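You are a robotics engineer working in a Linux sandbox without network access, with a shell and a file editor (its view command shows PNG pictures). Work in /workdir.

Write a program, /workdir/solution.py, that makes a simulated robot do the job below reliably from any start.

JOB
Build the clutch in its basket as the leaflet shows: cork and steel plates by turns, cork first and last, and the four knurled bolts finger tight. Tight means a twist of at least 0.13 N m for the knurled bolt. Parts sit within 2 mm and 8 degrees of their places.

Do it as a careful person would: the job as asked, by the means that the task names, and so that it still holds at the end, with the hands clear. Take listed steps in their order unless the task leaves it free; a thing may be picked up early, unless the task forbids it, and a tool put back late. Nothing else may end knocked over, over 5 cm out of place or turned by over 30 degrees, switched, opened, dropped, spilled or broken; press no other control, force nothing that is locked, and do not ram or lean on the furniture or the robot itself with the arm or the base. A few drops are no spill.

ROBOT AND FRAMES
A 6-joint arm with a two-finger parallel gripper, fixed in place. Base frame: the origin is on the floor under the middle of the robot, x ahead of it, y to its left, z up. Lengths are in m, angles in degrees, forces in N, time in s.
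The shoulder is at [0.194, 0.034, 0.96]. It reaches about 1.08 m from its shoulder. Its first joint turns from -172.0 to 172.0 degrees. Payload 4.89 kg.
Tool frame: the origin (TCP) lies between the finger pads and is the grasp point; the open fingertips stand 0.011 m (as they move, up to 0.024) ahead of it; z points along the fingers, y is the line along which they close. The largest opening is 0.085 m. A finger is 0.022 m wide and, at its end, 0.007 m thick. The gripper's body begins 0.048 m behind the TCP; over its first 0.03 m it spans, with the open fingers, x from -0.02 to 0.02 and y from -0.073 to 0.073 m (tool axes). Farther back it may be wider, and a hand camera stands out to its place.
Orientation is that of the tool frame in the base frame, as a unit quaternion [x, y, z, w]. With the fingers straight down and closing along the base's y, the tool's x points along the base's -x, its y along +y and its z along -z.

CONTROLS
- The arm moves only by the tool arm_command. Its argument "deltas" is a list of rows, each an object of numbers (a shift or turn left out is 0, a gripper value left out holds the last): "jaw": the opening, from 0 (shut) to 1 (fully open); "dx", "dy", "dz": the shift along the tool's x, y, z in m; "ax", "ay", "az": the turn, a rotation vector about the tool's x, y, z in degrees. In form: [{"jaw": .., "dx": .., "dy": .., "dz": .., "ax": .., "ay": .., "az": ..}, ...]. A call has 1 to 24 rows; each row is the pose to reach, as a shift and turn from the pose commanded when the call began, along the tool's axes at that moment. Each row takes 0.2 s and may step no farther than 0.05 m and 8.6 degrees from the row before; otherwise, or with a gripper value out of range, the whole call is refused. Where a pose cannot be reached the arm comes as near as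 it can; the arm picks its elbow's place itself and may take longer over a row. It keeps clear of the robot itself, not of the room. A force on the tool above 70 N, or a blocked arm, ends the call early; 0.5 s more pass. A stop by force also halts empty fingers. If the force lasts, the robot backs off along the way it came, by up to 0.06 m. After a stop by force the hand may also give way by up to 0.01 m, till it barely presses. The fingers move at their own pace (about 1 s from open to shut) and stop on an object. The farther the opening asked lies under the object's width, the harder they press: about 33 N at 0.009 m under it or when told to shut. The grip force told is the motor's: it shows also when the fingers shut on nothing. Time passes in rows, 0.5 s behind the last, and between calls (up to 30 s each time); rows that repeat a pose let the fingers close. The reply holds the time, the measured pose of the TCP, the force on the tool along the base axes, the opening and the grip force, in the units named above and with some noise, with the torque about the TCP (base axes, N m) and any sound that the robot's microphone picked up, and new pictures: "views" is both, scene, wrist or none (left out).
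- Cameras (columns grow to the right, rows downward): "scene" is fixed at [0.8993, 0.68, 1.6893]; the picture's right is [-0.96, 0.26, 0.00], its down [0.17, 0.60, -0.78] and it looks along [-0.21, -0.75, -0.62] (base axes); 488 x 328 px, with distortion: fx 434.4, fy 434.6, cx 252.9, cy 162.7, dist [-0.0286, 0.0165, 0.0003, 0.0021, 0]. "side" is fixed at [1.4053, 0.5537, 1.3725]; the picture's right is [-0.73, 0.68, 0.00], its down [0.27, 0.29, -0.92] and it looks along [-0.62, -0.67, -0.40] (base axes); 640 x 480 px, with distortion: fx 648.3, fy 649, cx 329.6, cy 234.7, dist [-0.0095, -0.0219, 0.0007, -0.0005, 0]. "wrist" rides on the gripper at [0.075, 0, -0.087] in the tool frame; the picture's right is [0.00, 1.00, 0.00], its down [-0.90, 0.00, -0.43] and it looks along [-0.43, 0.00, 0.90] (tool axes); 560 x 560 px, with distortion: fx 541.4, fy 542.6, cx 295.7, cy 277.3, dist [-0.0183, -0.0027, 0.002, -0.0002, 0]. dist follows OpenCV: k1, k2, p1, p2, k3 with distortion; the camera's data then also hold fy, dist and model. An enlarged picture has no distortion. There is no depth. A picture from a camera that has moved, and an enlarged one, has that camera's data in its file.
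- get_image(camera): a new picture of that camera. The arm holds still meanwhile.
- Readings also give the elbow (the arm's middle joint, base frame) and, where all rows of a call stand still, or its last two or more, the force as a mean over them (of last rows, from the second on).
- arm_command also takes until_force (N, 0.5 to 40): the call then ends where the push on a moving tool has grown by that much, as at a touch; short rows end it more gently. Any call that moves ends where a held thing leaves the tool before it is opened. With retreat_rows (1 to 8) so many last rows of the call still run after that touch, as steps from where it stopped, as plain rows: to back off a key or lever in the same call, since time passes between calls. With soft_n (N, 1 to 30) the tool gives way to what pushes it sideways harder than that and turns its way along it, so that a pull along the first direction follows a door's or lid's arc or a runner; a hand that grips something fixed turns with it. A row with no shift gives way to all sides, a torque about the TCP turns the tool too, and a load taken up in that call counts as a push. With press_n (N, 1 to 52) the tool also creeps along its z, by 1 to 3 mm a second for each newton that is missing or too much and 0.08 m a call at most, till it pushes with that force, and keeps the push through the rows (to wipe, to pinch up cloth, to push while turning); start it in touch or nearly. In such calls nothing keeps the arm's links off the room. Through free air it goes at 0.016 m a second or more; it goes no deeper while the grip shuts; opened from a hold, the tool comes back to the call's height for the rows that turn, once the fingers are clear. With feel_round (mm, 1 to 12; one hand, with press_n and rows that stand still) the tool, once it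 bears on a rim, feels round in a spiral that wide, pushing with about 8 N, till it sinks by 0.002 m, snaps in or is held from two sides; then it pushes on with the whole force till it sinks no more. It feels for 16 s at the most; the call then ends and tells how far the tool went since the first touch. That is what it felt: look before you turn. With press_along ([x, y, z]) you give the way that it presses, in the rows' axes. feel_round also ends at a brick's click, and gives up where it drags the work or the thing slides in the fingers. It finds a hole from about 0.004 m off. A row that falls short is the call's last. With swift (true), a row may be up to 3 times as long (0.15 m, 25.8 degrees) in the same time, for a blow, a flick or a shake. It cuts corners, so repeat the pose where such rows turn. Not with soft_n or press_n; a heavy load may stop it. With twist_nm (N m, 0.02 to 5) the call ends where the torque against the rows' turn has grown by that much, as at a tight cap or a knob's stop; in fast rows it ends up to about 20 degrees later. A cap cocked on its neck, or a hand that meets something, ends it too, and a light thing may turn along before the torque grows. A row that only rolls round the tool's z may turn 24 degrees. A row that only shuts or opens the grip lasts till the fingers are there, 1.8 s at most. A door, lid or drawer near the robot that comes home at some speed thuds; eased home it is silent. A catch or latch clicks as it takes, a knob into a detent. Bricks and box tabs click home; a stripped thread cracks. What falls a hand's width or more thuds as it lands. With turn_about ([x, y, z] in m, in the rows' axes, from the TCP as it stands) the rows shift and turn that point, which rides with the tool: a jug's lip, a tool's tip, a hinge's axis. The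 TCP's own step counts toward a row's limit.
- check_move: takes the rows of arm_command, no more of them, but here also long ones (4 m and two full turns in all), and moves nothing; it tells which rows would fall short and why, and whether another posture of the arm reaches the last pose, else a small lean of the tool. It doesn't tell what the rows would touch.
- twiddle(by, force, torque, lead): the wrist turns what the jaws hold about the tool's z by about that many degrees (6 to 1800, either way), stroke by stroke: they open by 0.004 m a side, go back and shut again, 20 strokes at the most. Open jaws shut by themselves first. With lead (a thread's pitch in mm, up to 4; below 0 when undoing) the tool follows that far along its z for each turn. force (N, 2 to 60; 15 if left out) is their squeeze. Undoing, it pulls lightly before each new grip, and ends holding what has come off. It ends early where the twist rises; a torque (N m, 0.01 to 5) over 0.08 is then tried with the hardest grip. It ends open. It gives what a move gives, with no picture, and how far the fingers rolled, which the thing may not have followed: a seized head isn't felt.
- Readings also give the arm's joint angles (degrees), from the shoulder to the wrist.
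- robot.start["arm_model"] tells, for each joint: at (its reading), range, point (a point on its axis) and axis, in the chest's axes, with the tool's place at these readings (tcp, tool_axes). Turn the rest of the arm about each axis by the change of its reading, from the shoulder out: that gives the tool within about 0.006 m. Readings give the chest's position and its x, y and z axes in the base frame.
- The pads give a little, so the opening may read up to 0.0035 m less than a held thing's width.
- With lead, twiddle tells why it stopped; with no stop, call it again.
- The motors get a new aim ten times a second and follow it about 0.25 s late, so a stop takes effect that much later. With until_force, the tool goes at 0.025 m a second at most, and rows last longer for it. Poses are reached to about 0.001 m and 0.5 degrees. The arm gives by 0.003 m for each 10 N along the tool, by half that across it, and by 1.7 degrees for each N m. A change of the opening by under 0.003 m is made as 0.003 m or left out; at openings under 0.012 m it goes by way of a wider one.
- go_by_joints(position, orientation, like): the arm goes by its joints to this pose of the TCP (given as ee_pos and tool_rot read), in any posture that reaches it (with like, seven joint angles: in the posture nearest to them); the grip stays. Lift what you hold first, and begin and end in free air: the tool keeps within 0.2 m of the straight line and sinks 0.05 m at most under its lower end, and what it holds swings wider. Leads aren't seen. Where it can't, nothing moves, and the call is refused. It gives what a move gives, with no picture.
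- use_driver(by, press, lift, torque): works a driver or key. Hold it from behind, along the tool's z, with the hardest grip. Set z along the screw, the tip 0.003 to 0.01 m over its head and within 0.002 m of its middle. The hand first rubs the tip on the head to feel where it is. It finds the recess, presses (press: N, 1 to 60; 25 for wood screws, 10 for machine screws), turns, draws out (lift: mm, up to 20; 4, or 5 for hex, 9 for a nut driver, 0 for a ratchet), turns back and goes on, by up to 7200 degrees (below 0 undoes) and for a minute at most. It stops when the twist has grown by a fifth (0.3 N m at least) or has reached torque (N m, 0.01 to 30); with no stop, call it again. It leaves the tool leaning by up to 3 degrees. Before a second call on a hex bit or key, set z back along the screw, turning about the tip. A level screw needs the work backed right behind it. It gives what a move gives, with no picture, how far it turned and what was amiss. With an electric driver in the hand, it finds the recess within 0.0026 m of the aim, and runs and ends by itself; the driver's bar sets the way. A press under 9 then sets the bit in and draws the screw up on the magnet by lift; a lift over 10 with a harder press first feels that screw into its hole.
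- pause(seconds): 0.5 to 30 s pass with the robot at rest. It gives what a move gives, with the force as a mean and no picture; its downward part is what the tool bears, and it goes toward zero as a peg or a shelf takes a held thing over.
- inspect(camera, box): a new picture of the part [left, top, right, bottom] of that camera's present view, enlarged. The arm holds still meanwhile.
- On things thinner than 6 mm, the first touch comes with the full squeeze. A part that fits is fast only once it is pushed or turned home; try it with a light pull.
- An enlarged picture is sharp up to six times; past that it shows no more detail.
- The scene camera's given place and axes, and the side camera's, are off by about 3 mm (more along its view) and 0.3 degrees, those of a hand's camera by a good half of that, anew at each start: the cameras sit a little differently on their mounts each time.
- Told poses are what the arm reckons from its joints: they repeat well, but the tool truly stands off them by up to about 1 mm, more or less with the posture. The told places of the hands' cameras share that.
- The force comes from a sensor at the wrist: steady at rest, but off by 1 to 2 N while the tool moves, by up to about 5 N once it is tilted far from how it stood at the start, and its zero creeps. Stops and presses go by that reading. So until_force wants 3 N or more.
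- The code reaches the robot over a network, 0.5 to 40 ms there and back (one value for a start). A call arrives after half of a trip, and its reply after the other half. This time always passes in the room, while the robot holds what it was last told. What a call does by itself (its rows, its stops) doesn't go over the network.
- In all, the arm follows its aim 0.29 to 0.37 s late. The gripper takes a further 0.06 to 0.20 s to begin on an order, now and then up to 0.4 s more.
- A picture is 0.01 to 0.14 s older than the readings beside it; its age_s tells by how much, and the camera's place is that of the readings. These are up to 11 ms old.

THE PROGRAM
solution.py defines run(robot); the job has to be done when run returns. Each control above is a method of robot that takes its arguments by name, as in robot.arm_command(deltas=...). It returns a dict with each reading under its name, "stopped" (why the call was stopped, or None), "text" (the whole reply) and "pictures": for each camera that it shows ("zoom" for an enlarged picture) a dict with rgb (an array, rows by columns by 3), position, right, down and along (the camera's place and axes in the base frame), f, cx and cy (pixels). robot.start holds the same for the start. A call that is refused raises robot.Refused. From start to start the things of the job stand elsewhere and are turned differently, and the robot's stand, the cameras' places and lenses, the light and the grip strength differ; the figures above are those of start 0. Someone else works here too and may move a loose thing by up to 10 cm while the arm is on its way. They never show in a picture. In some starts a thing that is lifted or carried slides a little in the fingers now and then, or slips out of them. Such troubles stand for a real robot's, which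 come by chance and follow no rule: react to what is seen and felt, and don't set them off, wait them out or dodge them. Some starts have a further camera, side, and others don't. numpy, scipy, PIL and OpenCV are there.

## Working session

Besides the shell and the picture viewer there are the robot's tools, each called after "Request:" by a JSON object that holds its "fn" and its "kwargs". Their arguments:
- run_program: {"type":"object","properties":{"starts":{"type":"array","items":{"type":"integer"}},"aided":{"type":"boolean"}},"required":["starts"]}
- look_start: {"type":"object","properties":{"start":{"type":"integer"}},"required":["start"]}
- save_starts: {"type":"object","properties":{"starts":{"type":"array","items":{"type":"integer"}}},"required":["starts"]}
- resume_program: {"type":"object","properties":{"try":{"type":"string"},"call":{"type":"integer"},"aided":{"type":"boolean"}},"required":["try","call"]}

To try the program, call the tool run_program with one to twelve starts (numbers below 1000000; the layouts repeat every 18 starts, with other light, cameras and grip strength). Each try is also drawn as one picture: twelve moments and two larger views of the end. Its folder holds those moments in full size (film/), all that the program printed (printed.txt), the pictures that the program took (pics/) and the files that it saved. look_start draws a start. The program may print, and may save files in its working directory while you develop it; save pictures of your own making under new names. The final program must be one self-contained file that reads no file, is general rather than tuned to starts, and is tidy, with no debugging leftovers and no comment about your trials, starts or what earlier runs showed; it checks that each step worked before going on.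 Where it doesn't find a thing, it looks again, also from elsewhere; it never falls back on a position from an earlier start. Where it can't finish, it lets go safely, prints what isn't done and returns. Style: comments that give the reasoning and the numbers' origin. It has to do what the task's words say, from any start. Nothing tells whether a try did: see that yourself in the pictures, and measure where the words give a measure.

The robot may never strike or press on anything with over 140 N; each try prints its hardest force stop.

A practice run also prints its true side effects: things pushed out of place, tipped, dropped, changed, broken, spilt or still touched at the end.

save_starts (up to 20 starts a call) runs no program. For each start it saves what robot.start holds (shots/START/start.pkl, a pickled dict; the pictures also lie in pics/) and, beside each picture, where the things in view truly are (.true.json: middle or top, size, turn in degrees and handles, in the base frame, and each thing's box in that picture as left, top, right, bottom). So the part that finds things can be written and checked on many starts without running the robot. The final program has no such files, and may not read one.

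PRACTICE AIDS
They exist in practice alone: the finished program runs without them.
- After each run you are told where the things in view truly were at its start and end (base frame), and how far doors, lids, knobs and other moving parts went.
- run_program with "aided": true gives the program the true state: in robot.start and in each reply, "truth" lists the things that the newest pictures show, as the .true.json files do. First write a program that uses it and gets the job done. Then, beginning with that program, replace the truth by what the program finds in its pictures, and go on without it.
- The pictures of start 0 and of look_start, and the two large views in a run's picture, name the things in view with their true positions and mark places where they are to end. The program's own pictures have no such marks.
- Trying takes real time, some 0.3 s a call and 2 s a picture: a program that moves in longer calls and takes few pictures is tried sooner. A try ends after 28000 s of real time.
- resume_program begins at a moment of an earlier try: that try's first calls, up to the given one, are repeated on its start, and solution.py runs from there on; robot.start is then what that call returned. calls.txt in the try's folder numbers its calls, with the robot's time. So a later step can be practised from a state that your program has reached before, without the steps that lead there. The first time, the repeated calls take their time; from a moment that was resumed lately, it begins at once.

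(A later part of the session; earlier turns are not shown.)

```bash
cd /workdir && cat src/a_geometry.py src/b_arm.py
```

```text
"""Builds the clutch in its basket, in the leaflet's order: thrust washer, hub, cork and steel
plates by turns (cork first and last), pressure plate, thrust button, four springs, four bolts.

Every part is found by fitting a model of its edges to pictures of the hand camera, is measured
once more between the fingers just before it goes in, and is looked at after it was let go.

Lengths are in mm and angles in degrees; only the calls to the robot are in metres.
"""
import collections
import copy
import functools
import itertools
import operator

import cv2
import numpy as np
from scipy import ndimage
from scipy.spatial import cKDTree
from scipy.spatial.transform import Rotation

cv2.setNumThreads(1)

# --------------------------------------------------------------------------------------------
# Poses
# --------------------------------------------------------------------------------------------

X, Y, Z = np.eye(3)
first = operator.itemgetter(0)


def unit(v):
    return v / np.maximum(np.linalg.norm(v, axis=-1, keepdims=True), 1e-9)


def turn(axis, angle=1.0):
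    """The rotation by so many degrees about an axis (or by a rotation vector alone)."""
    return cv2.Rodrigues(np.radians(np.asarray(axis, float) * angle))[0]


def turn_vector(R):
    return Rotation.from_matrix(R).as_rotvec(degrees=True)


def heading(angle):
    return np.array([np.cos(np.radians(angle)), np.sin(np.radians(angle)), 0.0])


def bearing(v):
    return np.degrees(np.arctan2(v[1], v[0]))


def angle_between(a, b):
    return np.degrees(np.arccos(np.clip(unit(a) @ unit(b), -1, 1)))


def swing(a, b):
    """The shortest rotation that takes direction a to direction b."""
    axis = np.cross(a, b)
    return turn(unit(axis) if np.linalg.norm(axis) > 1e-9 else X, angle_between(a, b))


def wrap(angle, period=360.0):
    return (angle + period / 2) % period - period / 2


def level_distance(a, b):
    return float(np.hypot(a[0] - b[0], a[1] - b[1]))


class Pose:
    """A place p with axes R; calling it takes points from its own frame to the outer one."""

    def __init__(self, p=(0, 0, 0), R=np.eye(3)):
        self.p, self.R = np.array(p, float), R

    def __call__(self, points):
        return np.asarray(points, float) @ self.R.T + self.p

    def __matmul__(self, other):
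        return Pose(self(other.p), self.R @ other.R)

    def __add__(self, shift):
        return Pose(self.p + shift, self.R)

    def inverse(self):
        return Pose(-self.p @ self.R, self.R.T)

    def local(self, points):
        return (points - self.p) @ self.R

    def turned(self, R, about):
        return Pose(about + R @ (self.p - about), R @ self.R)

    @property
    def axis(self):
        return self.R[:, 2]

    @property
    def yaw(self):
        return bearing(self.R[:, 0])


def upright(p, yaw=0.0):
    return Pose(p, turn(Z, yaw))


# --------------------------------------------------------------------------------------------
# Shapes
# --------------------------------------------------------------------------------------------
# A body is a grid of points (corners of a cross-section by stations along a sweep) that closes
# on itself in both directions.

def revolved(section, at=(0, 0), stations=72):
    """The body that a cross-section of (radius, height) corners sweeps round an upright axis."""
    r, z = np.array(section, float).T[:, :, None]
    a = np.linspace(0, 2 * np.pi, stations, endpoint=False)
    return np.stack([at[0] + r * np.cos(a), at[1] + r * np.sin(a), z + 0 * a], -1)


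def tube(inner, outer, foot, top, at=(0, 0), stations=72):
    return revolved([(inner, foot), (outer, foot), (outer, top), (inner, top)], at, stations)


def capped(grid):
    """Closes an open sweep by drawing each end together in its middle."""
    ends = [np.broadcast_to(grid[:, [i]].mean(0), grid[:, :1].shape) for i in (0, -1)]
    return np.concatenate([ends[0], grid, ends[1]], 1)


def block(x0, x1, y0, y1, foot, top):
    corners = [(x0, foot), (x1, foot), (x1, top), (x0, top)]
    return capped(np.array([[(x, y, z) for y in (y0, y1)] for x, z in corners], float))


def between_slots(section):
    """An eighth of a wall with slots every 45 degrees; corners are (radius, height, half slot)."""
    r, z, half = np.array(section, float).T[:, :, None]
    edge = np.arcsin(half / r)
    a = edge + np.linspace(0, 1, 9) * (np.pi / 4 - 2 * edge)
    return capped(np.stack([r * np.cos(a), r * np.sin(a), z + 0 * a], -1))


def all_round(body, count):
    return [body @ turn(Z, 360 * i / count).T for i in range(count)]


def patch_points(grid, spacing):
    """Points all over the faces of a body."""
    corners = [grid, np.roll(grid, -1, 0), np.roll(grid, -1, 1), np.roll(grid, (-1, -1), (0, 1))]
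    points = []
    for a, b, c, d in zip(*corners):
        u = np.linspace(0, 1, int(np.linalg.norm(b - a, axis=1).max() / spacing) + 2)
        v = np.linspace(0, 1, int(np.linalg.norm([c - a, d - b], axis=2).max() / spacing) + 2)
        u, v = u[:, None, None, None], v[:, None, None]
        points.append(((1 - v) * (a + u * (b - a)) + v * (c + u * (d - c))).reshape(-1, 3))
    return np.concatenate(points)


def edge_samples(grid, spacing):
    """Rows of (point, direction, normal of one face, normal of the other) along a body's edges."""
    across, along = np.roll(grid, -1, 0), np.roll(grid, -1, 1)
    area = np.cross(np.roll(across, -1, 1) - grid, along - across)
    normal = unit(area) * np.sign((area * grid).sum())
    rows = []
    for end, axis in ((along, 0), (across, 1)):
        a, b, n, m = (v.reshape(-1, 3) for v in (grid, end, normal, np.roll(normal, 1, axis)))
        length = np.linalg.norm(b - a, axis=1)
        real = (length > 0.1) & (abs(n).sum(1) > 0.5) & (abs(m).sum(1) > 0.5)
        for i in np.flatnonzero(real & ((n * m).sum(1) < 0.99999)):
            count = max(1, round(length[i] / spacing))
            for t in (np.arange(count) + 0.5) / count:
                rows.append([a[i] + t * (b[i] - a[i]), (b[i] - a[i]) / length[i], n[i], m[i]])
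    return np.array(rows)


class Shape:
    """A rigid thing's edges (to find it in pictures) and volume (what it hides and blocks).

    `period` is the turn about its axis after which it looks the same, 0 for a round thing.
    `plain` bodies add volume but no edges; `holes` are bores right through. Edges below
    `shown_from` don't count: the narrow sides of plates and boards lie in shadow or mirror it.
    """

    def __init__(self, name, colours, bodies, period=0, plain=(), holes=(), shown_from=0):
        self.name, self.colours, self.period = name, colours, period
        corners = np.concatenate([b.reshape(-1, 3) for b in [*bodies, *plain]])
        self.radius = np.hypot(corners[:, 0], corners[:, 1]).max()
        self.height = corners[:, 2].max()
        self.middle = Z * self.height / 2

        # None of the shapes has a gap along its axis, so two height maps hold the volume.
        self.cell = max(self.radius / 130, 0.2)
        self.size = 2 * int(self.radius / self.cell) + 5
        self.foot = np.full(self.size ** 2, np.inf)
        self.top = -self.foot
        for body in [*bodies, *plain]:
            points = patch_points(body, 0.65 * self.cell)
            np.minimum.at(self.foot, self.cell_of(points), points[:, 2])
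            np.maximum.at(self.top, self.cell_of(points), points[:, 2])
        for hole in holes:
            self.top[self.cell_of(patch_points(hole, 0.65 * self.cell))] = -np.inf

        spacing = float(np.clip(self.radius / 25, 0.8, 3.0))
        edges = np.concatenate([edge_samples(body, spacing) for body in bodies])
        point, _, n, m = edges.transpose(1, 0, 2)
        # Where bodies join, an edge of one lies in the face of the other and doesn't show.
        out = min(2 * self.cell, 1.5)
        buried = self.holds(point + out * (n - 0.4 * m)) | self.holds(point + out * (m - 0.4 * n))
        edges = edges[~buried & (point[:, 2] > shown_from - 0.1)]
        # A bore's wall faces inward.
        inward = np.array([[1, 1, 1], [1, 1, 1], [-1, -1, 1], [-1, -1, 1]])
        self.edges = np.concatenate([edges, *[edge_samples(h, spacing) * inward for h in holes]])

        self.mesh = float(np.clip(self.radius / 25, 1.5, max(2.5, self.height / 25)))
        skin = np.concatenate([patch_points(b, 0.8 * self.mesh) for b in [*bodies, *plain]])
        self.skin = skin[np.unique(np.round(skin / self.mesh), axis=0, return_index=True)[1]]
        for hole in holes:
            self.skin = self.skin[np.isfinite(self.top[self.cell_of(self.skin)])]
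        # In random order, so that the first few are a fair sample.
        self.edges, self.skin = map(np.random.default_rng(0).permutation, (self.edges, self.skin))

    def cell_of(self, points):
        ij = np.rint(points[..., :2] / self.cell).astype(int) + self.size // 2
        ij = np.clip(ij, 0, self.size - 1)
        return ij[..., 0] * self.size + ij[..., 1]

    def holds(self, points):
        cell, z = self.cell_of(points), points[..., 2]
        return (z > self.foot[cell]) & (z < self.top[cell])

    def blocks(self, rays):
        """Which rays (rows of points) pass through it, also between two of their points."""
        middle, half = (rays[:, 1:] + rays[:, :-1]) / 2, abs(np.diff(rays[..., 2])) / 2
        cell, z = self.cell_of(middle), middle[..., 2]
        return ((z + half > self.foot[cell]) & (z - half < self.top[cell])).any(1)

    def carrying(self, things, shown):
        """This shape with upright things on it, as one. Only those of the `shown` shapes add
        their edges; the others sit too loosely to be measured by."""
        whole = copy.copy(self)
        across = self.cell * (np.arange(self.size) - self.size // 2)
        cells = np.array(list(itertools.product(across, across, [0])))
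        for thing in things:
            shape, pose = thing.shape, thing.pose
            cell = shape.cell_of(pose.local(cells))
            whole.foot = np.minimum(whole.foot, shape.foot[cell] + pose.p[2])
            whole.top = np.maximum(whole.top, shape.top[cell] + pose.p[2])
            whole.skin = np.concatenate([whole.skin, thing.skin])
            if shape in shown:
                edges = shape.edges @ pose.R.T + np.outer([1, 0, 0, 0], pose.p)
                whole.edges = np.concatenate([whole.edges, edges])
        point, _, n, m = whole.edges.transpose(1, 0, 2)
        whole.edges = whole.edges[~whole.holds(point + 2 * self.cell * unit(n + m))]
        whole.edges, whole.skin = map(np.random.default_rng(0).permutation, (whole.edges, whole.skin))
        return whole


class Thing:
    def __init__(self, shape, pose, sure=1.0):
        self.shape, self.pose, self.sure = shape, pose, sure

    @property
    def centre(self):
        return self.pose(self.shape.middle)

    @property
    def skin(self):
        return self.pose(self.shape.skin)


UNSEEN, GREEN, WOOD, BROWN, BRASS, YELLOW, GREY, DARK, BLACK, RED, MIXED = range(11)

# All dimensions were measured in close pictures taken from several sides. A shape's origin is
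# the middle of its foot, as it stands in the finished clutch.
POSTS = [26.0 * heading(45 + 90 * i) for i in range(4)]
POST_TOP, FLANGE = 48.0, 4.0
BASE_SIDE = 139.4
BASKET_FLOOR, BASKET_RIM = 33.6, 67.5
BOARD_TOP, RAIL_TOP = 8.0, 18.0

BASKET = Shape(
    "basket", [GREY, DARK, RED, BLACK],
    [block(-69.7, 69.7, -69.7, 69.7, 0, 7.3), tube(0, 58.55, 22, BASKET_FLOOR),
     block(-6.9, 6.9, -6.9, 6.9, BASKET_FLOOR, 53),
     revolved([(0, 53), (6.6, 53), (4.5, 56.9), (0, 56.9)], stations=36),
     *all_round(between_slots([(54.5, BASKET_FLOOR, 6.63), (58.55, BASKET_FLOOR, 6.63),
                               (58.55, 63, 6.63), (58.55, BASKET_RIM, 9.4),
                               (56.4, BASKET_RIM, 9.4), (54.5, 63, 6.63)]), 8)],
    period=90, plain=[tube(0, 67, 7.3, 22)])
WASHER = Shape("thrust washer", [BRASS, YELLOW], [tube(9.95, 17.8, 0, 2)], shown_from=2)
HUB = Shape(
    "hub", [GREY, DARK],
    [tube(33.1, 52.4, 0, FLANGE), tube(33.1, 36.7, FLANGE, 24),
     *all_round(between_slots([(36.7, FLANGE, 4.25), (40.5, FLANGE, 4.25), (40.5, 20.5, 4.25),
                               (39, 24, 6.2), (36.7, 24, 6.2)]), 8),
     *all_round(block(7.25, 9, -7.25, 7.25, 0, 15.5), 4),
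     *[tube(3.1, 4.9, FLANGE, POST_TOP, at, 24) for at in POSTS]],
    period=90, plain=[tube(10.3, 33.1, 0, FLANGE), tube(9, 14.2, FLANGE, 15.6)])
CORK = Shape("cork plate", [BROWN, GREY, DARK],
             [tube(41.9, 53, 0, 3), *all_round(block(52.5, 58.9, -5.9, 5.9, 0, 3), 8)],
             period=45, shown_from=3)
STEEL = Shape("steel plate", [GREY, DARK],
              [tube(41.4, 52.4, 0, 2), *all_round(block(38.3, 42, -3.5, 3.5, 0, 2), 8)],
              period=45, shown_from=2)
PRESSURE_PLATE = Shape("pressure plate", [BRASS, YELLOW],
                       [tube(0, 52.45, 0, 4), tube(5, 11.35, 4, 15.5, stations=48)], 90,
                       holes=[tube(0, 5.7, 0, 4, at, 32) for at in POSTS])
STEM = 11.0
BUTTON = Shape("thrust button", [GREY, DARK, BLACK],
               [revolved([(0, 0), (3.6, 0), (4.6, 1), (4.6, STEM), (0, STEM)], stations=36),
                revolved([(0, STEM), (8.5, STEM), (8.5, 18.2), (8.2, 18.9), (7.5, 19.2), (0, 21.2)], stations=48)])
# A coil of round wire shows the outline of a tube with rounded ends.
SPRING = Shape("spring", [YELLOW, BRASS], [revolved(
    [1.17 * heading(a)[:2] + (6.88, z) for z, start in ((21.9, 0), (1.9, 180))
     for a in start + np.linspace(0, 180, 7)], stations=48)])
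# An M6 bolt drops 8 mm into its post; six turns then bring its head down on the spring.
HEAD, SHANK, LEAD_IN, THREAD, PITCH = 18.0, 16.0, 8.0, 6.0, 1.0
BOLT = Shape("bolt", [BLACK, DARK],
             [revolved([(0, 0), (1.8, 0), (2.95, 1.2), (2.95, SHANK), (0, SHANK)], stations=24),
              revolved([(0, SHANK), (8.3, SHANK), (9, 17.2), (9, 25.8), (8.3, 27), (0, 27)], stations=48)])


def board(length, width, fittings, period=180):
    plank = block(-length / 2, length / 2, -width / 2, width / 2, 0, BOARD_TOP)
    return Shape("board", [WOOD], [plank, *fittings], period, shown_from=BOARD_TOP)


RACK = board(280, 240, [block(-138, 138, y - 3, y + 3, BOARD_TOP, RAIL_TOP) for y in (-98, -46, 46, 98)])
WASHER_BOARD = board(229, 44, [block(-90.5, -78.5, -20, 20, BOARD_TOP, RAIL_TOP),
                               tube(4.9, 11, BOARD_TOP, 28, (84.5, 0), 24)], period=360)
PEG_BOARD = board(200, 44, [tube(0, 3.8, BOARD_TOP, 18, (x, 0), 24) for x in (-75, -25, 25, 75)])
BOLT_BOARD = board(200, 44, [tube(3.2, 9.1, BOARD_TOP, 27, (x, 0), 24) for x in (-75, -25, 25, 75)])
# An A3 sheet that leans back by 27 degrees; its origin is the middle of its lower edge.
LEAFLET = Shape("leaflet", [GREY], [capped(np.array(
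    [[(x, y, z) for y in (-212, 212)] for x, z in ((-160, 0), (0, 0), (-130, 270), (-140, 270))], float))])


# --------------------------------------------------------------------------------------------
# The arm
# --------------------------------------------------------------------------------------------

OPEN = 85.0
REACH = 1080.0
# The hand camera in the tool frame (axes: right, down, along), as the task gives it.
CAMERA_AXIS = unit(np.array([-0.4302, 0.0, 0.9027]))
CAMERA = Pose([74.8, 0, -86.7], np.array([Y, np.cross(CAMERA_AXIS, Y), CAMERA_AXIS]).T)
STRAIGHT_DOWN = 25.5  # the tool's lean at which the camera looks straight down


def fingertip(opening):
    """How far the tips stand ahead of the TCP: the fingers swing on links 57 mm long, which
    gives the task's 11 mm when open and 24 mm when nearly shut."""
    return np.sqrt(57.06 ** 2 - (opening / 2 - 5) ** 2) - 32


def tool_axes(side, lean=0.0):
    """Fingers down with the camera toward the bearing `side`; a lean raises the camera."""
    x = heading(side)
    return np.array([x, np.cross(-Z, x), -Z]).T @ turn(Y, lean)


class Kinematics:
    """Joint angles in closed form, for the posture that the arm starts in (elbow up)."""

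    def __init__(self, start):
        model = start["arm_model"]
        chest = np.array(start["chest position"])
        point, axis = 1000 * (np.array(model["point"]) + chest), np.array(model["axis"])
        tcp = 1000 * (np.array(model["tcp"]) + chest)
        self.base = point[0]
        self.upper_arm = np.linalg.norm(np.cross(point[3] - point[1], axis[1]))
        self.forearm = np.linalg.norm(np.cross(point[4] - point[3], axis[1]))
        self.offset = (point[5] - point[0]) @ axis[1]
        self.wrist = abs((tcp - point[5]) @ axis[5])
        self.hand = (tcp - point[5]) @ axis[6]
        self.low, self.high = np.delete(np.array(model["range"]), 2, 0).T  # one is a dummy

    def joints(self, tool):
        """The six angles for a tool pose. Beyond its reach, the arm points there stretched."""
        x, z = tool.R[:, 0], tool.axis
        w = tool.p - self.hand * z - self.base
        pan = bearing(w) - np.degrees(np.arcsin(min(1, self.offset / np.hypot(w[0], w[1]))))
        out, side = heading(pan), heading(pan + 90)
        link = unit(np.cross(z, side))
        far, high = (w - self.wrist * link) @ np.array([out, Z]).T
        bend = (far ** 2 + high ** 2 - self.upper_arm ** 2 - self.forearm ** 2) \
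            / (2 * self.upper_arm * self.forearm)
        elbow = np.degrees(np.arccos(np.clip(bend, -1, 1)))
        lift = bearing([high, far]) - bearing(self.upper_arm * X + self.forearm * heading(elbow))
        pitch = bearing([link @ out, -link[2]])
        roll = bearing([-x @ link, -x @ np.cross(z, link)])
        return np.array([pan, lift, elbow, lift + elbow - pitch, angle_between(z, side), roll])

    def axes(self, joints):
        pan, lift, elbow, wrist, yaw, roll = joints
        side = heading(pan + 90)
        link = turn(side, lift + elbow - wrist) @ heading(pan)
        z = turn(link, -yaw) @ side
        x = turn(z, roll) @ -link
        return np.array([x, np.cross(z, x), z]).T

    def allows(self, tool, spare=4):
        """Whether a pose is reached with so many degrees to spare: clear of the joints' ends,
        and of the stretched elbow and folded wrist, where small moves need large turns. The
        robot's mast ends the first joint's swing; those angles are 2 degrees past check_move's."""
        q = self.joints(tool)
        low = np.maximum(self.low, [np.interp(q[1], (20, 40, 50), (-109, -116, -129)), -180, 10, -180, 14, -180])
        high = np.minimum(self.high, [np.interp(q[1], (-10, 0), (84, 114)), 180, 180, 360, 166, 180])
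        return (min((q - low).min(), (high - q).min()) > spare
                and level_distance(tool.p - self.hand * tool.axis, self.base) > 2 * self.offset)

    def housings(self, tool):
        """The middles of the wrist's three motor housings."""
        side = heading(self.joints(tool)[0] + 90)
        last = tool.p - self.hand * tool.axis
        middle = last - self.wrist * unit(np.cross(tool.axis, side))
        return np.array([last, middle, middle - self.offset * side])

    def path(self, start, end, step=45.0):
        """Rows from one pose to another. The TCP goes straight; the tool turns as it would
        with evenly turning joints, so that it never meets the end of the last joint."""
        q0, q1 = self.joints(start), self.joints(end)
        whole = turn_vector(start.R.T @ end.R)
        if np.linalg.norm(whole) < 8 and abs(q1[5] - q0[5]) < 180:
            sweep, axes = np.linalg.norm(whole), lambda t: start.R @ turn(whole, t)
        else:
            def axes(t):
                return self.axes(q0 + t * (q1 - q0))
            sweep = 10 * max(np.linalg.norm(turn_vector(axes(t).T @ axes(t + 0.1)))
                             for t in np.arange(10) / 10)
        count = max(1, int(np.ceil(max(np.linalg.norm(end.p - start.p) / step, sweep / 8))))
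        return [Pose(start.p + t * (end.p - start.p), axes(t))
                for t in np.arange(1, count + 1) / count]


class Arm:
    """Moves the tool and takes pictures.

    Rows count from the commanded pose, which the readings don't give, so it is carried along
    in `aim`. `pose` is where the tool is known to be: it differs from the aim by up to a
    millimetre and half a degree, an error that stays as it is during short shifts.
    """

    def __init__(self, robot):
        self.robot = robot
        self.kinematics = Kinematics(robot.start)
        self.mount = Pose()  # the camera's true place relative to its told one
        self.cast = None  # the colour cast of the light, once it is known
        self.lens = {key: robot.start["pictures"]["wrist"][key] for key in ("f", "cx", "cy", "rgb")}
        self.adopt(robot.start)

    def adopt(self, reply):
        """Takes the pose from the readings, after a call that chose its own way."""
        self.reply = reply
        self.aim = self.pose = self.read_pose()

    def read_pose(self):
        return Pose(1000 * np.array(self.reply["ee_pos"]),
                    Rotation.from_quat(self.reply["tool_rot"]).as_matrix())

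    @property
    def opening(self):
        return 1000 * self.reply["gripper_width"]

    def send(self, poses, opening=None, **options):
        """One call with these poses as rows; tells whether it ran to its end."""
        rows = []
        for pose in poses:
            step = self.aim.inverse() @ pose
            row = dict(zip(("dx", "dy", "dz", "ax", "ay", "az"),
                           map(float, [*step.p / 1000, *turn_vector(step.R)])))
            if opening is not None:
                row["jaw"] = float(np.clip(opening / OPEN, 0, 1))
            rows.append(row)
        self.reply = self.robot.arm_command(deltas=rows, **options)
        before, end, there = self.aim, poses[-1], self.read_pose()
        if "until_force" in options:
            if self.reply["stopped"]:
                # The aim is left on the rows' line, as far along as the tool got.
                way = unit(end.p - before.p)
                end = before + way * ((there.p - self.pose.p) @ way)
        elif self.reply["stopped"] or np.linalg.norm(there.p - end.p) > 4 + np.linalg.norm(end.p - before.p) / 100:
            note("  SHORT", there.p - end.p, self.kinematics.joints(end), self.reply["stopped"])  #D
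            self.adopt(self.reply)
            return False
        self.aim, self.pose = end, self.pose @ before.inverse() @ end
        return not self.reply["stopped"]

    def follow(self, poses, opening=None, **options):
        """Runs through any number of rows; 20 rows of 8 degrees stay under half a turn."""
        return all(self.send(poses[i:i + 20], opening, **options) for i in range(0, len(poses), 20))

    def move(self, *corners, opening=None):
        """Through poses in free air. The arm lags, so it is given a row's time at each corner
        and two at the end."""
        rows = [self.aim]
        for corner in corners:
            rows += self.kinematics.path(rows[-1], corner) + [corner]
        done = self.follow(rows[1:] + rows[-1:], opening)
        self.pose = self.aim
        return done

    def shift(self, by, R=np.eye(3), step=12.0):
        """A short move, which keeps the known difference between aim and pose."""
        target = self.aim.turned(R, self.aim.p) + by
        return self.follow(self.kinematics.path(self.aim, target, step) + [target] * 2)

    def correct(self, target, point, slack):
        """A short move that brings the tool itself, rather than the aim, to a pose. Even a
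        small turn leaves the arm up to a millimetre off, so an error of under `slack` degrees
        is left as it is, and only `point` (in the tool frame) is brought to its place."""
        R = target.R @ self.pose.R.T
        if np.linalg.norm(turn_vector(R)) < slack:
            return self.shift(target(point) - self.pose(point))
        return self.shift(target.p - self.pose.p, R)

    def feel(self, by, force=4.0):
        """Shifts slowly until something pushes back; gives the length that is left."""
        target = self.pose.p + by
        rows = self.kinematics.path(self.aim, self.aim + by, 1.5)
        self.follow(rows + rows[-1:], until_force=force)
        return float((target - self.pose.p) @ unit(by))

    def grip(self, opening):
        self.send([self.aim] * 3, opening)

    def roll(self, angle, opening, sink=0.0):
        """Sets the fingers, then rolls about the tool's z while sinking along it. Such rows may
        turn 24 degrees each. Tells whether the call ran to its end."""
        count = int(np.ceil(abs(angle) / 24))
        rows = [{"jaw": opening / OPEN, "az": angle * i / count, "dz": sink * i / count / 1000}
                for i in range(count + 1)]
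        self.adopt(self.robot.arm_command(deltas=rows))
        return not self.reply["stopped"]

    def look(self, at=None, radius=None):
        """A picture of the hand camera, enlarged on a ball round `at` if that is given."""
        if at is None:
            picture = self.robot.get_image(camera="wrist")["pictures"]["wrist"]
        else:
            x, y, depth = (self.pose @ CAMERA @ self.mount).local(at)
            lens, size = self.lens, self.lens["rgb"].shape[0]
            half = np.clip(lens["f"] * radius / depth, size / 12, size / 2)  # six times at most
            u, v = np.clip([lens["cx"] + lens["f"] * x / depth, lens["cy"] + lens["f"] * y / depth],
                           half, size - half)
            box = [int(c) for c in (u - half, v - half, u + half, v + half)]
            picture = self.robot.inspect(camera="wrist", box=box)["pictures"]["zoom"]
        view = View(picture, self.mount, self.opening, self.cast)
        # The camera's told place is the finest reading of the tool's pose. The aim is drawn
        # toward it only slowly, which evens out the error of each single move.
        self.pose = view.tool
        error = turn_vector(self.pose.R @ self.aim.R.T)
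        self.aim = Pose(self.aim.p + 0.5 * (self.pose.p - self.aim.p), turn(error, 0.1) @ self.aim.R)
        return view


def view_pose(target, distance, side, lean):
    """The tool pose from which the camera has a point in the middle of its picture."""
    R = tool_axes(side, lean)
    return Pose(target - R @ CAMERA(Z * distance), R)


def finger_boxes(opening, spread=0.0):
    """The two fingers as boxes (low corner, high corner) in the tool frame: pad, the link
    behind it, and the knuckle. They take in the room for opening by `spread` to each side."""
    y, tip = opening / 2, fingertip(opening)
    one = np.array([[(-11, y, tip - 37.5), (11, y + 7, tip)],
                    [(-7.5, y + 7, tip - 37.5), (7.5, y + 13, tip - 3)],
                    [(-14, y + 1, tip - 70), (14, y + 27, tip - 33)]])
    one[:, 1, 1] += spread
    return np.concatenate([one, np.sort(one * [1, -1, 1], axis=1)])
```

```bash
cd /workdir && cat src/d_bench.py src/z_run.py; cat dev/wrap.py dev/t_cp.py dev/t_plan.py
```

```text
# --------------------------------------------------------------------------------------------
# Finding the things on the bench
# --------------------------------------------------------------------------------------------

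LARGE = (PRESSURE_PLATE, HUB, CORK, STEEL, WASHER)  # what may lie on top comes first
SMALL = (SPRING, BOLT, BUTTON)
LIKELY = 0.3  # right poses have a likeness of 0.45 to 0.95, empty places of under 0.2


def tilts(*angles, step):
    """Turns that lay the upright axis over by these angles, toward all sides."""
    return [turn(heading(a), angle) for angle in angles
            for a in np.linspace(0, 360, max(1, round(360 * np.sin(np.radians(angle)) / step)), False)]


def lattice(level, step, heights=(0,)):
    across = np.arange(-level, level + step / 2, step)
    return np.array(list(itertools.product(across, across, heights)), float)


def likeness(views, shape, pose, others):
    """How well a pose explains the pictures, from 0 to 1: by edges, less where the colour is
    wrong. Half a part in its own colour is enough, as bright metal mirrors what is round it."""
    colour = colour_share(views, shape, pose, others, shape.colours)
    return support(views, shape, pose, others) * min(1, 0.2 + 1.6 * colour)


def resting(shape, R, point):
    """The pose, so turned, whose middle is over a point and whose lowest part is level with it."""
    points = (shape.skin - shape.middle) @ R.T
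    return Pose(point - R @ shape.middle - Z * points[:, 2].min(), R)


def levelled(shape, pose):
    """A part that shows within a few degrees of upright (or upside down) stands on a level
    face; that tells more than the pictures do about a small one."""
    up = Z * np.sign(pose.axis[2])
    if angle_between(pose.axis, up) > (5 if shape.radius < 20 else 0):
        return pose
    return pose.turned(swing(pose.axis, up), pose(shape.middle))


def small_tilts(shape):
    return tilts(0, 22, 48, 70, 90, step=21) + ([] if shape is SPRING else tilts(112, 180, step=30))


def settled(views, shape, pose, others):
    """The pose that fits the pictures, from a rough one whose turn about its axis is unknown."""
    if shape in SMALL:
        return refine(views, shape, pose, (3, 3, 12, 12), others, (2, 1.2, 0.7))
    pose = refine(views, shape, pose, (4, 5, 6, 0.1), others, (4, 2.6))
    if shape.period:
        turned = [pose @ upright(0 * Z, a) for a in np.arange(0, shape.period, 3)]
        pose, = best_guesses(views, shape, turned, lattice(1, 1), 1.0, others, 1)
    return refine(views, shape, pose, (3, 4, 4, 4), others, (2, 1.2, 0.7))


def identify(views, shape, spot, others):
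    """How a part lies that shows over a spot of the bench's top: its likeness and pose."""
    def fit(guess):
        pose = settled(views, shape, guess, others)
        sunk = pose(shape.skin)[:, 2].min() < spot[2] - 3
        return likeness(views, shape, pose, others) * (0.5 if sunk else 1), pose

    if shape in SMALL:
        guesses = [resting(shape, R, spot) for R in small_tilts(shape)]
        guesses = best_guesses(views, shape, guesses, lattice(7.5, 1.5, range(0, 23, 2)), 0.9, others, 6)
        return max(map(fit, guesses), key=first)
    fits = []
    for lying in (tilts(0, step=1), tilts(8, 17, step=8)):
        if all(like < 0.55 for like, _ in fits):
            guesses = [resting(shape, R, spot + Z * lift) for R in lying for lift in (0, BOARD_TOP, RAIL_TOP)]
            fits += map(fit, best_guesses(views, shape, guesses, lattice(10, 2, (0, 3)), 1.6, others, len(fits) + 1))
    return max(fits, key=first)


def find_fallen(views, shape, basket, others):
    """How a part lies that fell on the clutch or against it: its likeness and pose. Every tilt
    of it is lowered over every spot till it touches one of the other, upright things."""
    half, small = 210, shape in SMALL
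    cells = basket.p + lattice(half, 1)
    tops = [thing.pose.axis[2] * thing.shape.top[thing.shape.cell_of(thing.pose.local(cells))] + thing.pose.p[2]
            for thing in others]
    ground = np.max(tops, 0).clip(basket.p[2]).reshape(2 * half + 1, -1)

    def rise(points):
        i, j = np.moveaxis(np.int32(points[..., :2] - basket.p[:2] + half + 0.5).clip(0, 2 * half), -1, 0)
        return ground[i, j] - points[..., 2]

    def fit(guess):
        pose = settled(views, shape, guess, others)
        sunk = np.mean(rise(pose(shape.skin)) > 3) > 0.2
        return likeness(views, shape, pose, others) * (0.5 if sunk else 1), pose

    lying = small_tilts(shape) if small else tilts(0, 8, 17, 27, 39, 53, step=10)
    guesses = [resting(shape, R, basket(BASKET_RIM * Z)) for R in lying]
    spots = lattice(70 + shape.radius, 2 if shape.radius < 20 else 3)
    shifts = [spots + np.outer(np.percentile(rise(spots[:, None] + pose(shape.skin[:100])), 98, 1), Z) for pose in guesses]
    return max(map(fit, best_guesses(views, shape, guesses, shifts, 1.2 if small else 2, count=14)), key=first)


# How a part shows from above: its colours, the heights at which it may show, the ring that it
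# fills and the ring that it leaves free.
MARKS = {PRESSURE_PLATE: ([BRASS, YELLOW], (6, 20), (0, 50), (56, 62)),
         HUB: ([GREY, DARK], (6,), (0, 50), (56, 62)),
         CORK: ([BROWN], (6, 20), (43, 52), (30, 38)),
         STEEL: ([GREY, DARK], (6, 20), (43, 51), (28, 35)),
         WASHER: ([BRASS, YELLOW], (6, 20), (11, 17), (20, 24)),
         SPRING: ([YELLOW], (12, 20), (0, 8), (18, 23)),
         BOLT: ([BLACK, DARK], (12, 20, 32), (0, 8), (20, 25)),
         BUTTON: ([GREY], (12, 20, 32), (0, 6), (16, 21))}


class Plan:
    """A piece of the bench from above, put together from the labels of several pictures.
    Rows run along the x axis of `frame`, whose origin is the piece's middle."""
    CELL = 2.0

    def __init__(self, views, frame, depth, width):
        self.views, self.frame = views, frame
        self.size = np.int32([depth / self.CELL, width / self.CELL])
        self.labels = [view.labels.copy() for view in views]

    def place(self, cell, height=0.0):
        return self.frame([*self.CELL * (cell - self.size / 2), height])

    def cells(self, points):
        return np.int32(np.rint(self.frame.local(points)[:, :2] / self.CELL + self.size / 2))

    def hide(self, thing, margin=1.0):
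        for view, labels in zip(self.views, self.labels):
            labels[view.silhouette(thing, margin)] = UNSEEN

    def keep_to(self, outline):
        """Paints over all that lies beyond an outline: the floor is as grey as steel."""
        for view, labels in zip(self.views, self.labels):
            u, v = np.meshgrid(*map(np.arange, labels.shape[::-1]))
            cells = self.cells(view.on_plane(np.dstack([u, v]), self.frame.p[2]).reshape(-1, 3))
            inside = outline[tuple(np.clip(cells, 0, self.size - 1).T)]
            labels[inside.reshape(labels.shape) == 0] = GREEN

    def share(self, colours, height):
        """Per cell, the share of the pictures that show one of the colours at that height."""
        hits = seen = np.zeros(self.size, np.uint8)
        table = np.uint8(np.isin(np.arange(256), colours))
        for view, labels in zip(self.views, self.labels):
            origin, row, column = (view.camera.local(self.place(np.array(cell), height))
                                   for cell in ((0, 0), (1, 0), (0, 1)))
            warped = cv2.warpPerspective(
                labels, view.matrix @ np.array([column - origin, row - origin, origin]).T,
                self.size[::-1], flags=cv2.INTER_NEAREST | cv2.WARP_INVERSE_MAP)
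            hits, seen = hits + cv2.LUT(warped, table), seen + (warped != UNSEEN)
        return np.float32(hits) / np.maximum(seen, 1)

    def ring(self, share, inner, outer):
        """The mean of a map over a ring round each cell."""
        n = int(outer / self.CELL) + 1
        radius = self.CELL * np.hypot(*np.mgrid[-n:n + 1, -n:n + 1])
        kernel = np.float32((radius >= inner) & (radius <= outer))
        return cv2.filter2D(share, -1, kernel / kernel.sum(), borderType=cv2.BORDER_CONSTANT)

    def spots(self, shape):
        """The spots of the bench's top over which the shape's mark shows, the clearest first."""
        colours, heights, filled, free = MARKS[shape]
        shares = [self.share(colours, height) for height in heights]
        score = np.max([self.ring(s, *filled) - 0.7 * self.ring(s, *free) for s in shares], 0)
        while score.max() > 0.22:
            cell = np.array(np.unravel_index(score.argmax(), score.shape))
            yield self.place(cell), score.max()
            cv2.circle(score, cell[::-1], int(max(filled[1], 18) / self.CELL), 0, -1)

    def views_of(self, point, radius, count=3):
        """The pictures that show most of what is round a point, the nearest first."""
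        round_it = point + [r * heading(a) for r in (radius, radius / 2) for a in range(0, 360, 30)]

        def shown(view):
            pixels = view.project(round_it)
            u, v = np.int32(pixels[view.frames(pixels)]).T
            return (view.labels[v, u] != UNSEEN).sum() / len(round_it)
        views = sorted(self.views, key=lambda v: np.linalg.norm(v.camera.p - point) / 3000 - shown(v))
        return views[:1] + [view for view in views[1:count] if shown(view) > 0.3]


def bench_top(plan, base):
    """The cells that belong to the bench (all that its green encloses) and can be reached."""
    parts, _ = ndimage.label(cv2.blur(plan.share([GREEN], 0), (7, 7)) > 0.9)
    green = np.argwhere(parts == np.bincount(parts.ravel(), minlength=2)[1:].argmax() + 1)
    top, reached = np.zeros((2, *plan.size), np.uint8)
    cv2.fillConvexPoly(top, cv2.convexHull(np.int32(green[:, ::-1])), 1)
    cv2.circle(reached, plan.cells(base[None])[0, ::-1], int(REACH / plan.CELL), 1, -1)
    return top * reached


def find_leaflet(plan):
    """The leaflet's stand, as a list of one or none: paper that hides more of the bench than
    any part does, and whose straight edge toward the robot is its foot."""
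    patch = cv2.blur(plan.share([GREY, DARK, RED, BLACK, BRASS, BROWN, MIXED], 0), (5, 5)) > 0.7
    parts, _ = ndimage.label(ndimage.binary_opening(patch, np.ones((9, 9))))
    large = plan.CELL ** 2 * np.bincount(parts.ravel()) > 1.5 * np.pi * HUB.radius ** 2
    # Its drawings, in the parts' own colours, leave holes in the paper.
    whole = ndimage.binary_opening(ndimage.binary_fill_holes(patch), np.ones((9, 9)))
    points = plan.CELL * (np.argwhere(ndimage.binary_propagation(large[parts] & (parts > 0), mask=whole)) - plan.size / 2)
    if not len(points):
        return []

    def front(yaw):
        ahead = points @ heading(yaw)[:2]
        return points[ahead > np.percentile(ahead, 99.8) - 6]
    yaw = max(np.arange(-50, 50, 0.5), key=lambda a: len(front(a)))
    ahead, along = (front(yaw) @ turn(Z, yaw)[:2, :2]).T
    foot = upright(0 * Z, yaw) @ Pose([ahead.max() + 3, (along.min() + along.max()) / 2, 0])
    return [Thing(LEAFLET, plan.frame @ foot)]


def find_boards(plan, others):
    """The wooden boards: of each size the rectangle that holds most wood, with green round it."""
    wood, green = (cv2.resize(plan.share([colour], BOARD_TOP), None, fx=0.5, fy=0.5,
                              interpolation=cv2.INTER_AREA) for colour in (WOOD, GREEN))
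    cell, boards, yaws = 2 * plan.CELL, [], np.arange(0, 180, 4)
    for shapes, count in (([RACK], 2), ([PEG_BOARD, BOLT_BOARD, WASHER_BOARD], 3)):
        n = int(shapes[0].radius / cell) + 5
        cells = cell * np.dstack([*np.mgrid[-n:n + 1, -n:n + 1], np.zeros((2 * n + 1,) * 2)])
        scores = []
        for yaw in yaws:
            beyond = (abs(cells @ turn(Z, yaw)) - shapes[0].skin.max(0))[..., :2].max(2)
            inside, rim = (np.float32(m / m.sum()) for m in (beyond < 0, (beyond > 0) & (beyond < 9)))
            scores.append(cv2.filter2D(wood - 2 * green, -1, inside) + cv2.filter2D(green - wood, -1, rim) / 2)
        scores = np.array(scores)
        for _ in range(count):
            if scores.max() < 0.4:
                break
            yaw, *at = np.unravel_index(scores.argmax(), scores.shape)
            pose = upright(plan.place(2 * np.array(at) + 0.5), plan.frame.yaw + yaws[yaw])
            views, fits = plan.views_of(pose.p, shapes[0].radius, 4), []
            for shape in shapes:
                guesses = [pose @ upright(0 * Z, half + a) for half in range(0, shape.period, 180) for a in (-2, 0, 2)]
                guess, = best_guesses(views, shape, guesses, lattice(20, 2), 2, others, 1)
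                fits.append(Thing(shape, refine(views, shape, guess, (4, 0.1, 0.01, 2), others, (2.4, 1.5))))
            boards.append(max(fits, key=lambda t: support(views, t.shape, t.pose, others)))
            taken = cv2.convexHull(plan.cells(boards[-1].skin)[:, ::-1] // 2)
            taken = cv2.dilate(cv2.fillConvexPoly(np.zeros(wood.shape, np.uint8), taken, 1), np.ones((3, 3))) > 0
            wood[taken] = scores[:, taken] = 0
    return boards


def find_parts(plan, shape, count, others):
    """Up to so many parts of a shape, the surest first. They are hidden in the plan, so that
    their colours don't mislead the search for the next shape."""
    found = []
    for spot, mark in itertools.islice(plan.spots(shape), count + (5 if shape in SMALL else 2)):
        if sum(t.sure > 1.6 for t in found) == count:
            break
        like, pose = identify(plan.views_of(spot, shape.radius + 8), shape, spot, others)
        thing = Thing(shape, pose, mark + like)
        note("  ", shape.name, spot.round(), round(mark, 2), thing.centre.round(), round(like, 2))  #D
        if thing.sure > 0.8 and all(np.linalg.norm(thing.centre - t.centre) > 10 for t in found):
            found.append(thing)
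    found = sorted(found, key=lambda thing: -thing.sure)[:count]
    for thing in found:
        plan.hide(thing)
    return found


def bare_spots(plan, top):
    """Spots of the bench's top, each with the radius within which all is green."""
    green = np.uint8(cv2.blur(plan.share([GREEN], 0), (3, 3)) > 0.5) * top
    clear = plan.CELL * cv2.distanceTransform(green, cv2.DIST_L2, 5)
    return [(plan.place(cell), clear[tuple(cell)]) for cell in 6 * np.argwhere(clear[::6, ::6] > 30)]


def find_things(views, basket, base, known, wanted):
    """Surveys the bench: gives its furniture (leaflet and boards), the loose parts and the
    bare spots."""
    plan = Plan(views, basket @ Pose(-70 * X), 760, 1560)
    top = bench_top(plan, base)
    plan.keep_to(top)
    bare = bare_spots(plan, top)
    for thing in known:
        plan.hide(thing)
    furniture = find_leaflet(plan)
    for thing in furniture:
        plan.hide(thing, 6)
    furniture += find_boards(plan, known)
    loose = []
    for shape in LARGE + SMALL:
        if wanted[shape]:
            loose += find_parts(plan, shape, wanted[shape], known + loose)
    return furniture, loose, bare


def lies_on(upper, lower):
    """Whether, seen from above, one thing hides a piece of the other."""
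    if upper is lower or level_distance(upper.centre, lower.centre) > 130:
        return False
    a, b = upper.skin, lower.skin
    gap, below = cKDTree(b[:, :2]).query(a[:, :2], distance_upper_bound=1.2)
    over = np.isfinite(gap)
    return over.sum() > 5 and np.mean(a[over, 2] - b[below[over], 2]) > 1


def basket_in(view, guess, base):
    """Looks for the basket's red, square base plate near a guess. Gives the middle of the red,
    and the basket's pose (x toward the robot) or None."""
    red = cv2.morphologyEx(np.uint8(view.labels == RED), cv2.MORPH_OPEN, np.ones((3, 3)))
    points = view.on_plane(np.argwhere(red)[:, ::-1], guess[2])
    points = points[np.linalg.norm(points - guess, axis=1) < 170]
    if len(points) < 100:
        return guess, None
    middle, sides, yaw = cv2.minAreaRect(np.float32(points[:, :2]))
    middle, eye = np.append(middle, guess[2]), view.camera.p
    # Its apparent size tells how far below the camera it really is.
    pose = upright(eye + (middle - eye) * BASE_SIDE / max(sides) - 7 * Z,
                   yaw + 90 * round(wrap(bearing(base - middle) - yaw) / 90))
    pose = refine([view], BASKET, pose, (5, 15, 0.1, 3), reaches=(5, 3, 2, 1.2))
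    return middle, pose if support([view], BASKET, pose, within=1) > LIKELY else None


def run(robot):
    job = Job(robot)
    try:
        job.build()
    except (Mishap, robot.Refused) as mishap:
        print(mishap)
    finally:
        job.finish()
    left = ", ".join(step.shape.name for step in job.steps)
    print(f"not done: {left}" if left else "the clutch is built and its four bolts are tight")


import pickle as _pk, time as _time, copyreg as _cr, traceback as _tb
np.set_printoptions(suppress=True, linewidth=200)
_log = open('log.txt', 'a'); _T0 = _time.time(); _N = {'calls': 0, 'keep': 0}
def note(*a):
    print(f"[{_N['calls']:4d} {_time.time()-_T0:5.0f}]", *a, file=_log, flush=True)
def _shape_by_name(n): return globals()[n]
_SH = {id(v): k for k, v in list(globals().items()) if isinstance(v, Shape)}
class _P(_pk.Pickler):
    def persistent_id(self, o):
        if isinstance(o, Shape) and id(o) in _SH: return ('S', _SH[id(o)])
        if isinstance(o, _Robot): return ('R',)
        if isinstance(o, type) and o.__name__ in globals() and globals()[o.__name__] is o: return ('S', o.__name__)
class _U(_pk.Unpickler):
    def persistent_load(self, p): return globals()[p[1]] if p[0] == 'S' else _N['robot']
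def keep(tag, views, things):
    _N['keep'] += 1
    d = dict(views=[dict(jpg=cv2.imencode('.png', v.rgb)[1], f=v.f, c=v.centre, told=v.told, camera=v.camera, opening=v.opening, cast=v.cast) for v in views], things=[t if id(t.shape) in _SH else Thing(BASKET if t.shape.name == 'basket' else HUB, t.pose) for t in things])
    with open(f"k{_N['keep']:03d}_{tag}.pkl", 'wb') as f: _P(f).dump(d)
    note('     kept', f"k{_N['keep']:03d}_{tag}") if 0 else 0
def checkpoint(job, attempt=0):
    n = 19 - len(job.steps)
    if not attempt: note(f"== step {n} {job.steps[0].shape.name if job.steps else ''} k{_N['keep']} clock {job.arm.reply['clock']:.0f}")
    with open(f"cp{_N['calls']:04d}.pkl", 'wb') as f: _P(f).dump((job, _N['keep'], attempt))
    if n >= STOP_AT or attempt >= MAX_ATTEMPT: raise SystemExit
class _Robot:
    def __init__(self, r): self.r = r; self.start = r.start; self.Refused = r.Refused
    def __getattr__(self, name):
        def call(**k):
            out = getattr(self.r, name)(**k); _N['calls'] += 1
            if out.get('stopped') and 'until_force' not in k: note('  STOPPED', name, out['stopped'])
            return out
        return call
def _build(job, attempt):
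    if not job.groups:
        job.find_basket(); job.survey(0 * Z)
    while job.steps:
        if attempt:
            for number in range(attempt, ATTEMPTS):
                try: job.attempt(job.steps[0], number); break
                except Mishap as m: note("MISHAP", m, "k", _N["keep"]); checkpoint(job, number + 1)
            else: raise SystemExit
            attempt = 0
        else:
            checkpoint(job); job.do(job.steps[0])
        job.steps.pop(0)
    job.finish()
def run(robot):
    import resource
    robot = _N['robot'] = _Robot(robot); attempt = 0
    if RESUME:
        job, _N['keep'], *a = _U(open(RESUME, 'rb')).load(); _N['calls'] = int(RESUME[-8:-4]); attempt = a[0] if a else 0
        job.steps = leaflet_steps()[19 - len(job.steps):]
    else: job = Job(robot)
    try: EXPERIMENT(job) if EXPERIMENT else _build(job, attempt)
    except SystemExit: pass
    except Exception: note(_tb.format_exc()); print(_tb.format_exc()[-150:])
    note('END steps left', len(job.steps), 'clock', job.arm.reply['clock'], 'cpu', round(_time.process_time()), 'MB', resource.getrusage(0).ru_maxrss // 1024)
    print('steps left', len(job.steps))
def _chaos(p):
    plain = Job.insert; seen = set()
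    def insert(self, step):
        n = len(self.steps); rng = np.random.default_rng(int(abs(self.basket.p[0]) * 100) + 1000003 * n)
        if n not in seen and rng.random() < p and (not CHAOS_STEPS or 19 - n in CHAOS_STEPS):
            seen.add(n); arm, load = self.arm, self.load
            _, place = plan_release(self.room(), arm.aim, load.pose.inverse(), arm.opening, spins(step.shape, self.seat(step) + step.drop * Z))
            clear = max(step.entry, max(t.skin[:, 2].max() for t in self.clutch) - self.seat(step).p[2]) + 14
            off = unit((arm.aim.p - self.basket.p) * [1, 1, 0]) * rng.uniform(5, 55)
            self.go((place + (clear - step.drop) * Z + off) @ load.pose.inverse()); arm.grip(arm.opening + 25); self.load = None
            note('  DROPPED', step.shape.name, (self.basket.R.T @ off).round()); raise Mishap('forced drop')
        return plain(self, step)
    Job.insert = insert
exec(open('/workdir/dev/t_v.py').read())
note=print
def job_at(run,call):
    j=_U(open(f'/workdir/runs/{run}/cp{call:04d}.pkl','rb')).load()[0]; j.steps=leaflet_steps()[19-len(j.steps):]; return j
np.set_printoptions(suppress=True,precision=1,linewidth=200)
__name__='x'
exec(open('/workdir/dev/t_find.py').read())
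import types,os
costs=[]
def note(*a):
    if a[0]=='   grasp cost': costs.append(a[1])
for i in [int(a) for a in sys.argv[1:] if a[0]!='-']:
    d=recal(i); b=d['basket']
    job=Job(types.SimpleNamespace(start=pickle.load(open(f'/workdir/shots/{i}/start.pkl','rb'))))
    job.groups[BASKET]=Thing(BASKET,b)
    job.furniture,job.loose,job.bare=find_things(d['survey']+[d['first']],b,np.array([60.,0,0]),[Thing(BASKET,b)],wanted)
    for t in job.loose: t.pose=levelled(t.shape,t.pose)
    out=[]; t0=time.time(); tm=0
    for step in job.steps:
        for _ in range(3):
            parts=sorted((t for t in job.loose if t.shape is step.shape),key=lambda t:(job.topmost(t) is not t,-t.sure))
            if not parts: out.append('NONE '+step.shape.name); break
            part=parts[0]; top=job.topmost(part); t1=time.time()
            if top is part:
                plan=plan_grasp(job.room(part),part,spins(step.shape,job.seat(step)+step.drop*Z)); tm=max(tm,time.time()-t1)
                if plan:
                    if costs[-1]>58 or step.shape in LARGE and costs[-1]>12: out.append(f'{step.shape.name} {costs[-1]}')
                    job.loose.remove(part); break
            t1=time.time()
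            for lay in layings(top.shape):
                places=job.resting_places(top.shape,*lay)
                plan=plan_grasp(job.room(top),top,places); tm=max(tm,time.time()-t1)
                if plan: break
            out.append(f"ASIDE[{top.shape.name}{'' if top is part else ' on '+part.shape.name} {b.local(top.centre).round()} tilt {angle_between(top.pose.axis,Z):.0f} {lay} w {plan and plan[0].width} cost {costs[-1] if places else 'noplace'}]")
            if not plan: out.append('FAIL'); job.loose.remove(part); break
            _,place=plan_release(job.room(top),top.pose@plan[0].tool,plan[0].tool,plan[0].width,places); top.pose=place
        pose=job.seat(step)+(-6*Z if step.shape is BOLT else 0*Z)
        if step.shape is HUB: job.groups[HUB]=Thing(HUB,pose)
        else:
            g,bl=job.groups[step.guide],job.built[step.guide]; bl.append(Thing(step.shape,g.pose.inverse()@pose)); g.shape=step.guide.carrying(bl,(PRESSURE_PLATE,BOLT))
    print(i,f'{time.time()-t0:.0f}s max {tm:.0f}s','clear',round(max(c for p,c in job.bare)),'; '.join(out),flush=True)
```

```bash
cd /workdir && grep -h gripped runs/02[4-7]*/log.txt | awk '{for(i=1;i<=NF;i++) if($i=="gripped"){w=$(i+3); d=$(i+1)-w; if(!(w in lo)||d<lo[w])lo[w]=d; if(!(w in hi)||d>hi[w])hi[w]=d; n[w]++}} END{for(w in n) print w, n[w], lo[w], hi[w]}' | sort -n; cat dev/build.py; cat dev/ed.py
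```

```text
14.1 26 0.2 0.3
16.1 13 -0.2 0.4
16.5 19 -16.5 0.4
18.0 8 -0.5 0.1
18.5 32 -0.1 0
22.7 13 0 0.2
35.6 8 0 0.4
61.8 8 -0.2 -0.1
"""build.py [final] [stop=N] [resume=path] [exp=file]"""
import sys,glob,re
a=dict(x.split('=') if '=' in x else (x,1) for x in sys.argv[1:])
src=''.join(open(f).read() for f in sorted(glob.glob('/workdir/src/[a-y]_*.py')))
if 'final' in a:
    src=''.join(l for l in src.splitlines(True) if not l.rstrip().endswith('#D'))+open('/workdir/src/z_run.py').read()
else:
    res=a.get('resume'); res=res and '/workdir/'+res
    src+=open('/workdir/dev/wrap.py').read()+f"\nSTOP_AT={a.get('stop',99)}\nMAX_ATTEMPT={a.get('tries',5)}\nRESUME={res!r}\nEXPERIMENT=None\n"
    if 'noscrew' in a: src+='Job.screw=lambda self,step,bolt:bolt\n'
    if 'chaos' in a: src+=f"CHAOS_STEPS=[{a.get('at','')}]\n_chaos({a['chaos']})\n"
    if 'exp' in a: src+=open(a['exp']).read()+'\nEXPERIMENT=experiment\n'
open('/workdir/solution.py','w').write(src); compile(src,'s','exec')
def sub(p,old,new):
    p='/workdir/'+p; s=open(p).read(); assert s.count(old)==1,(p,old,s.count(old)); open(p,'w').write(s.replace(old,new))
def between(p,a,b,new):
    p='/workdir/'+p; s=open(p).read(); i=s.index(a); j=s.index(b,i) if b else len(s); open(p,'w').write(s[:i]+new+s[j:])
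```

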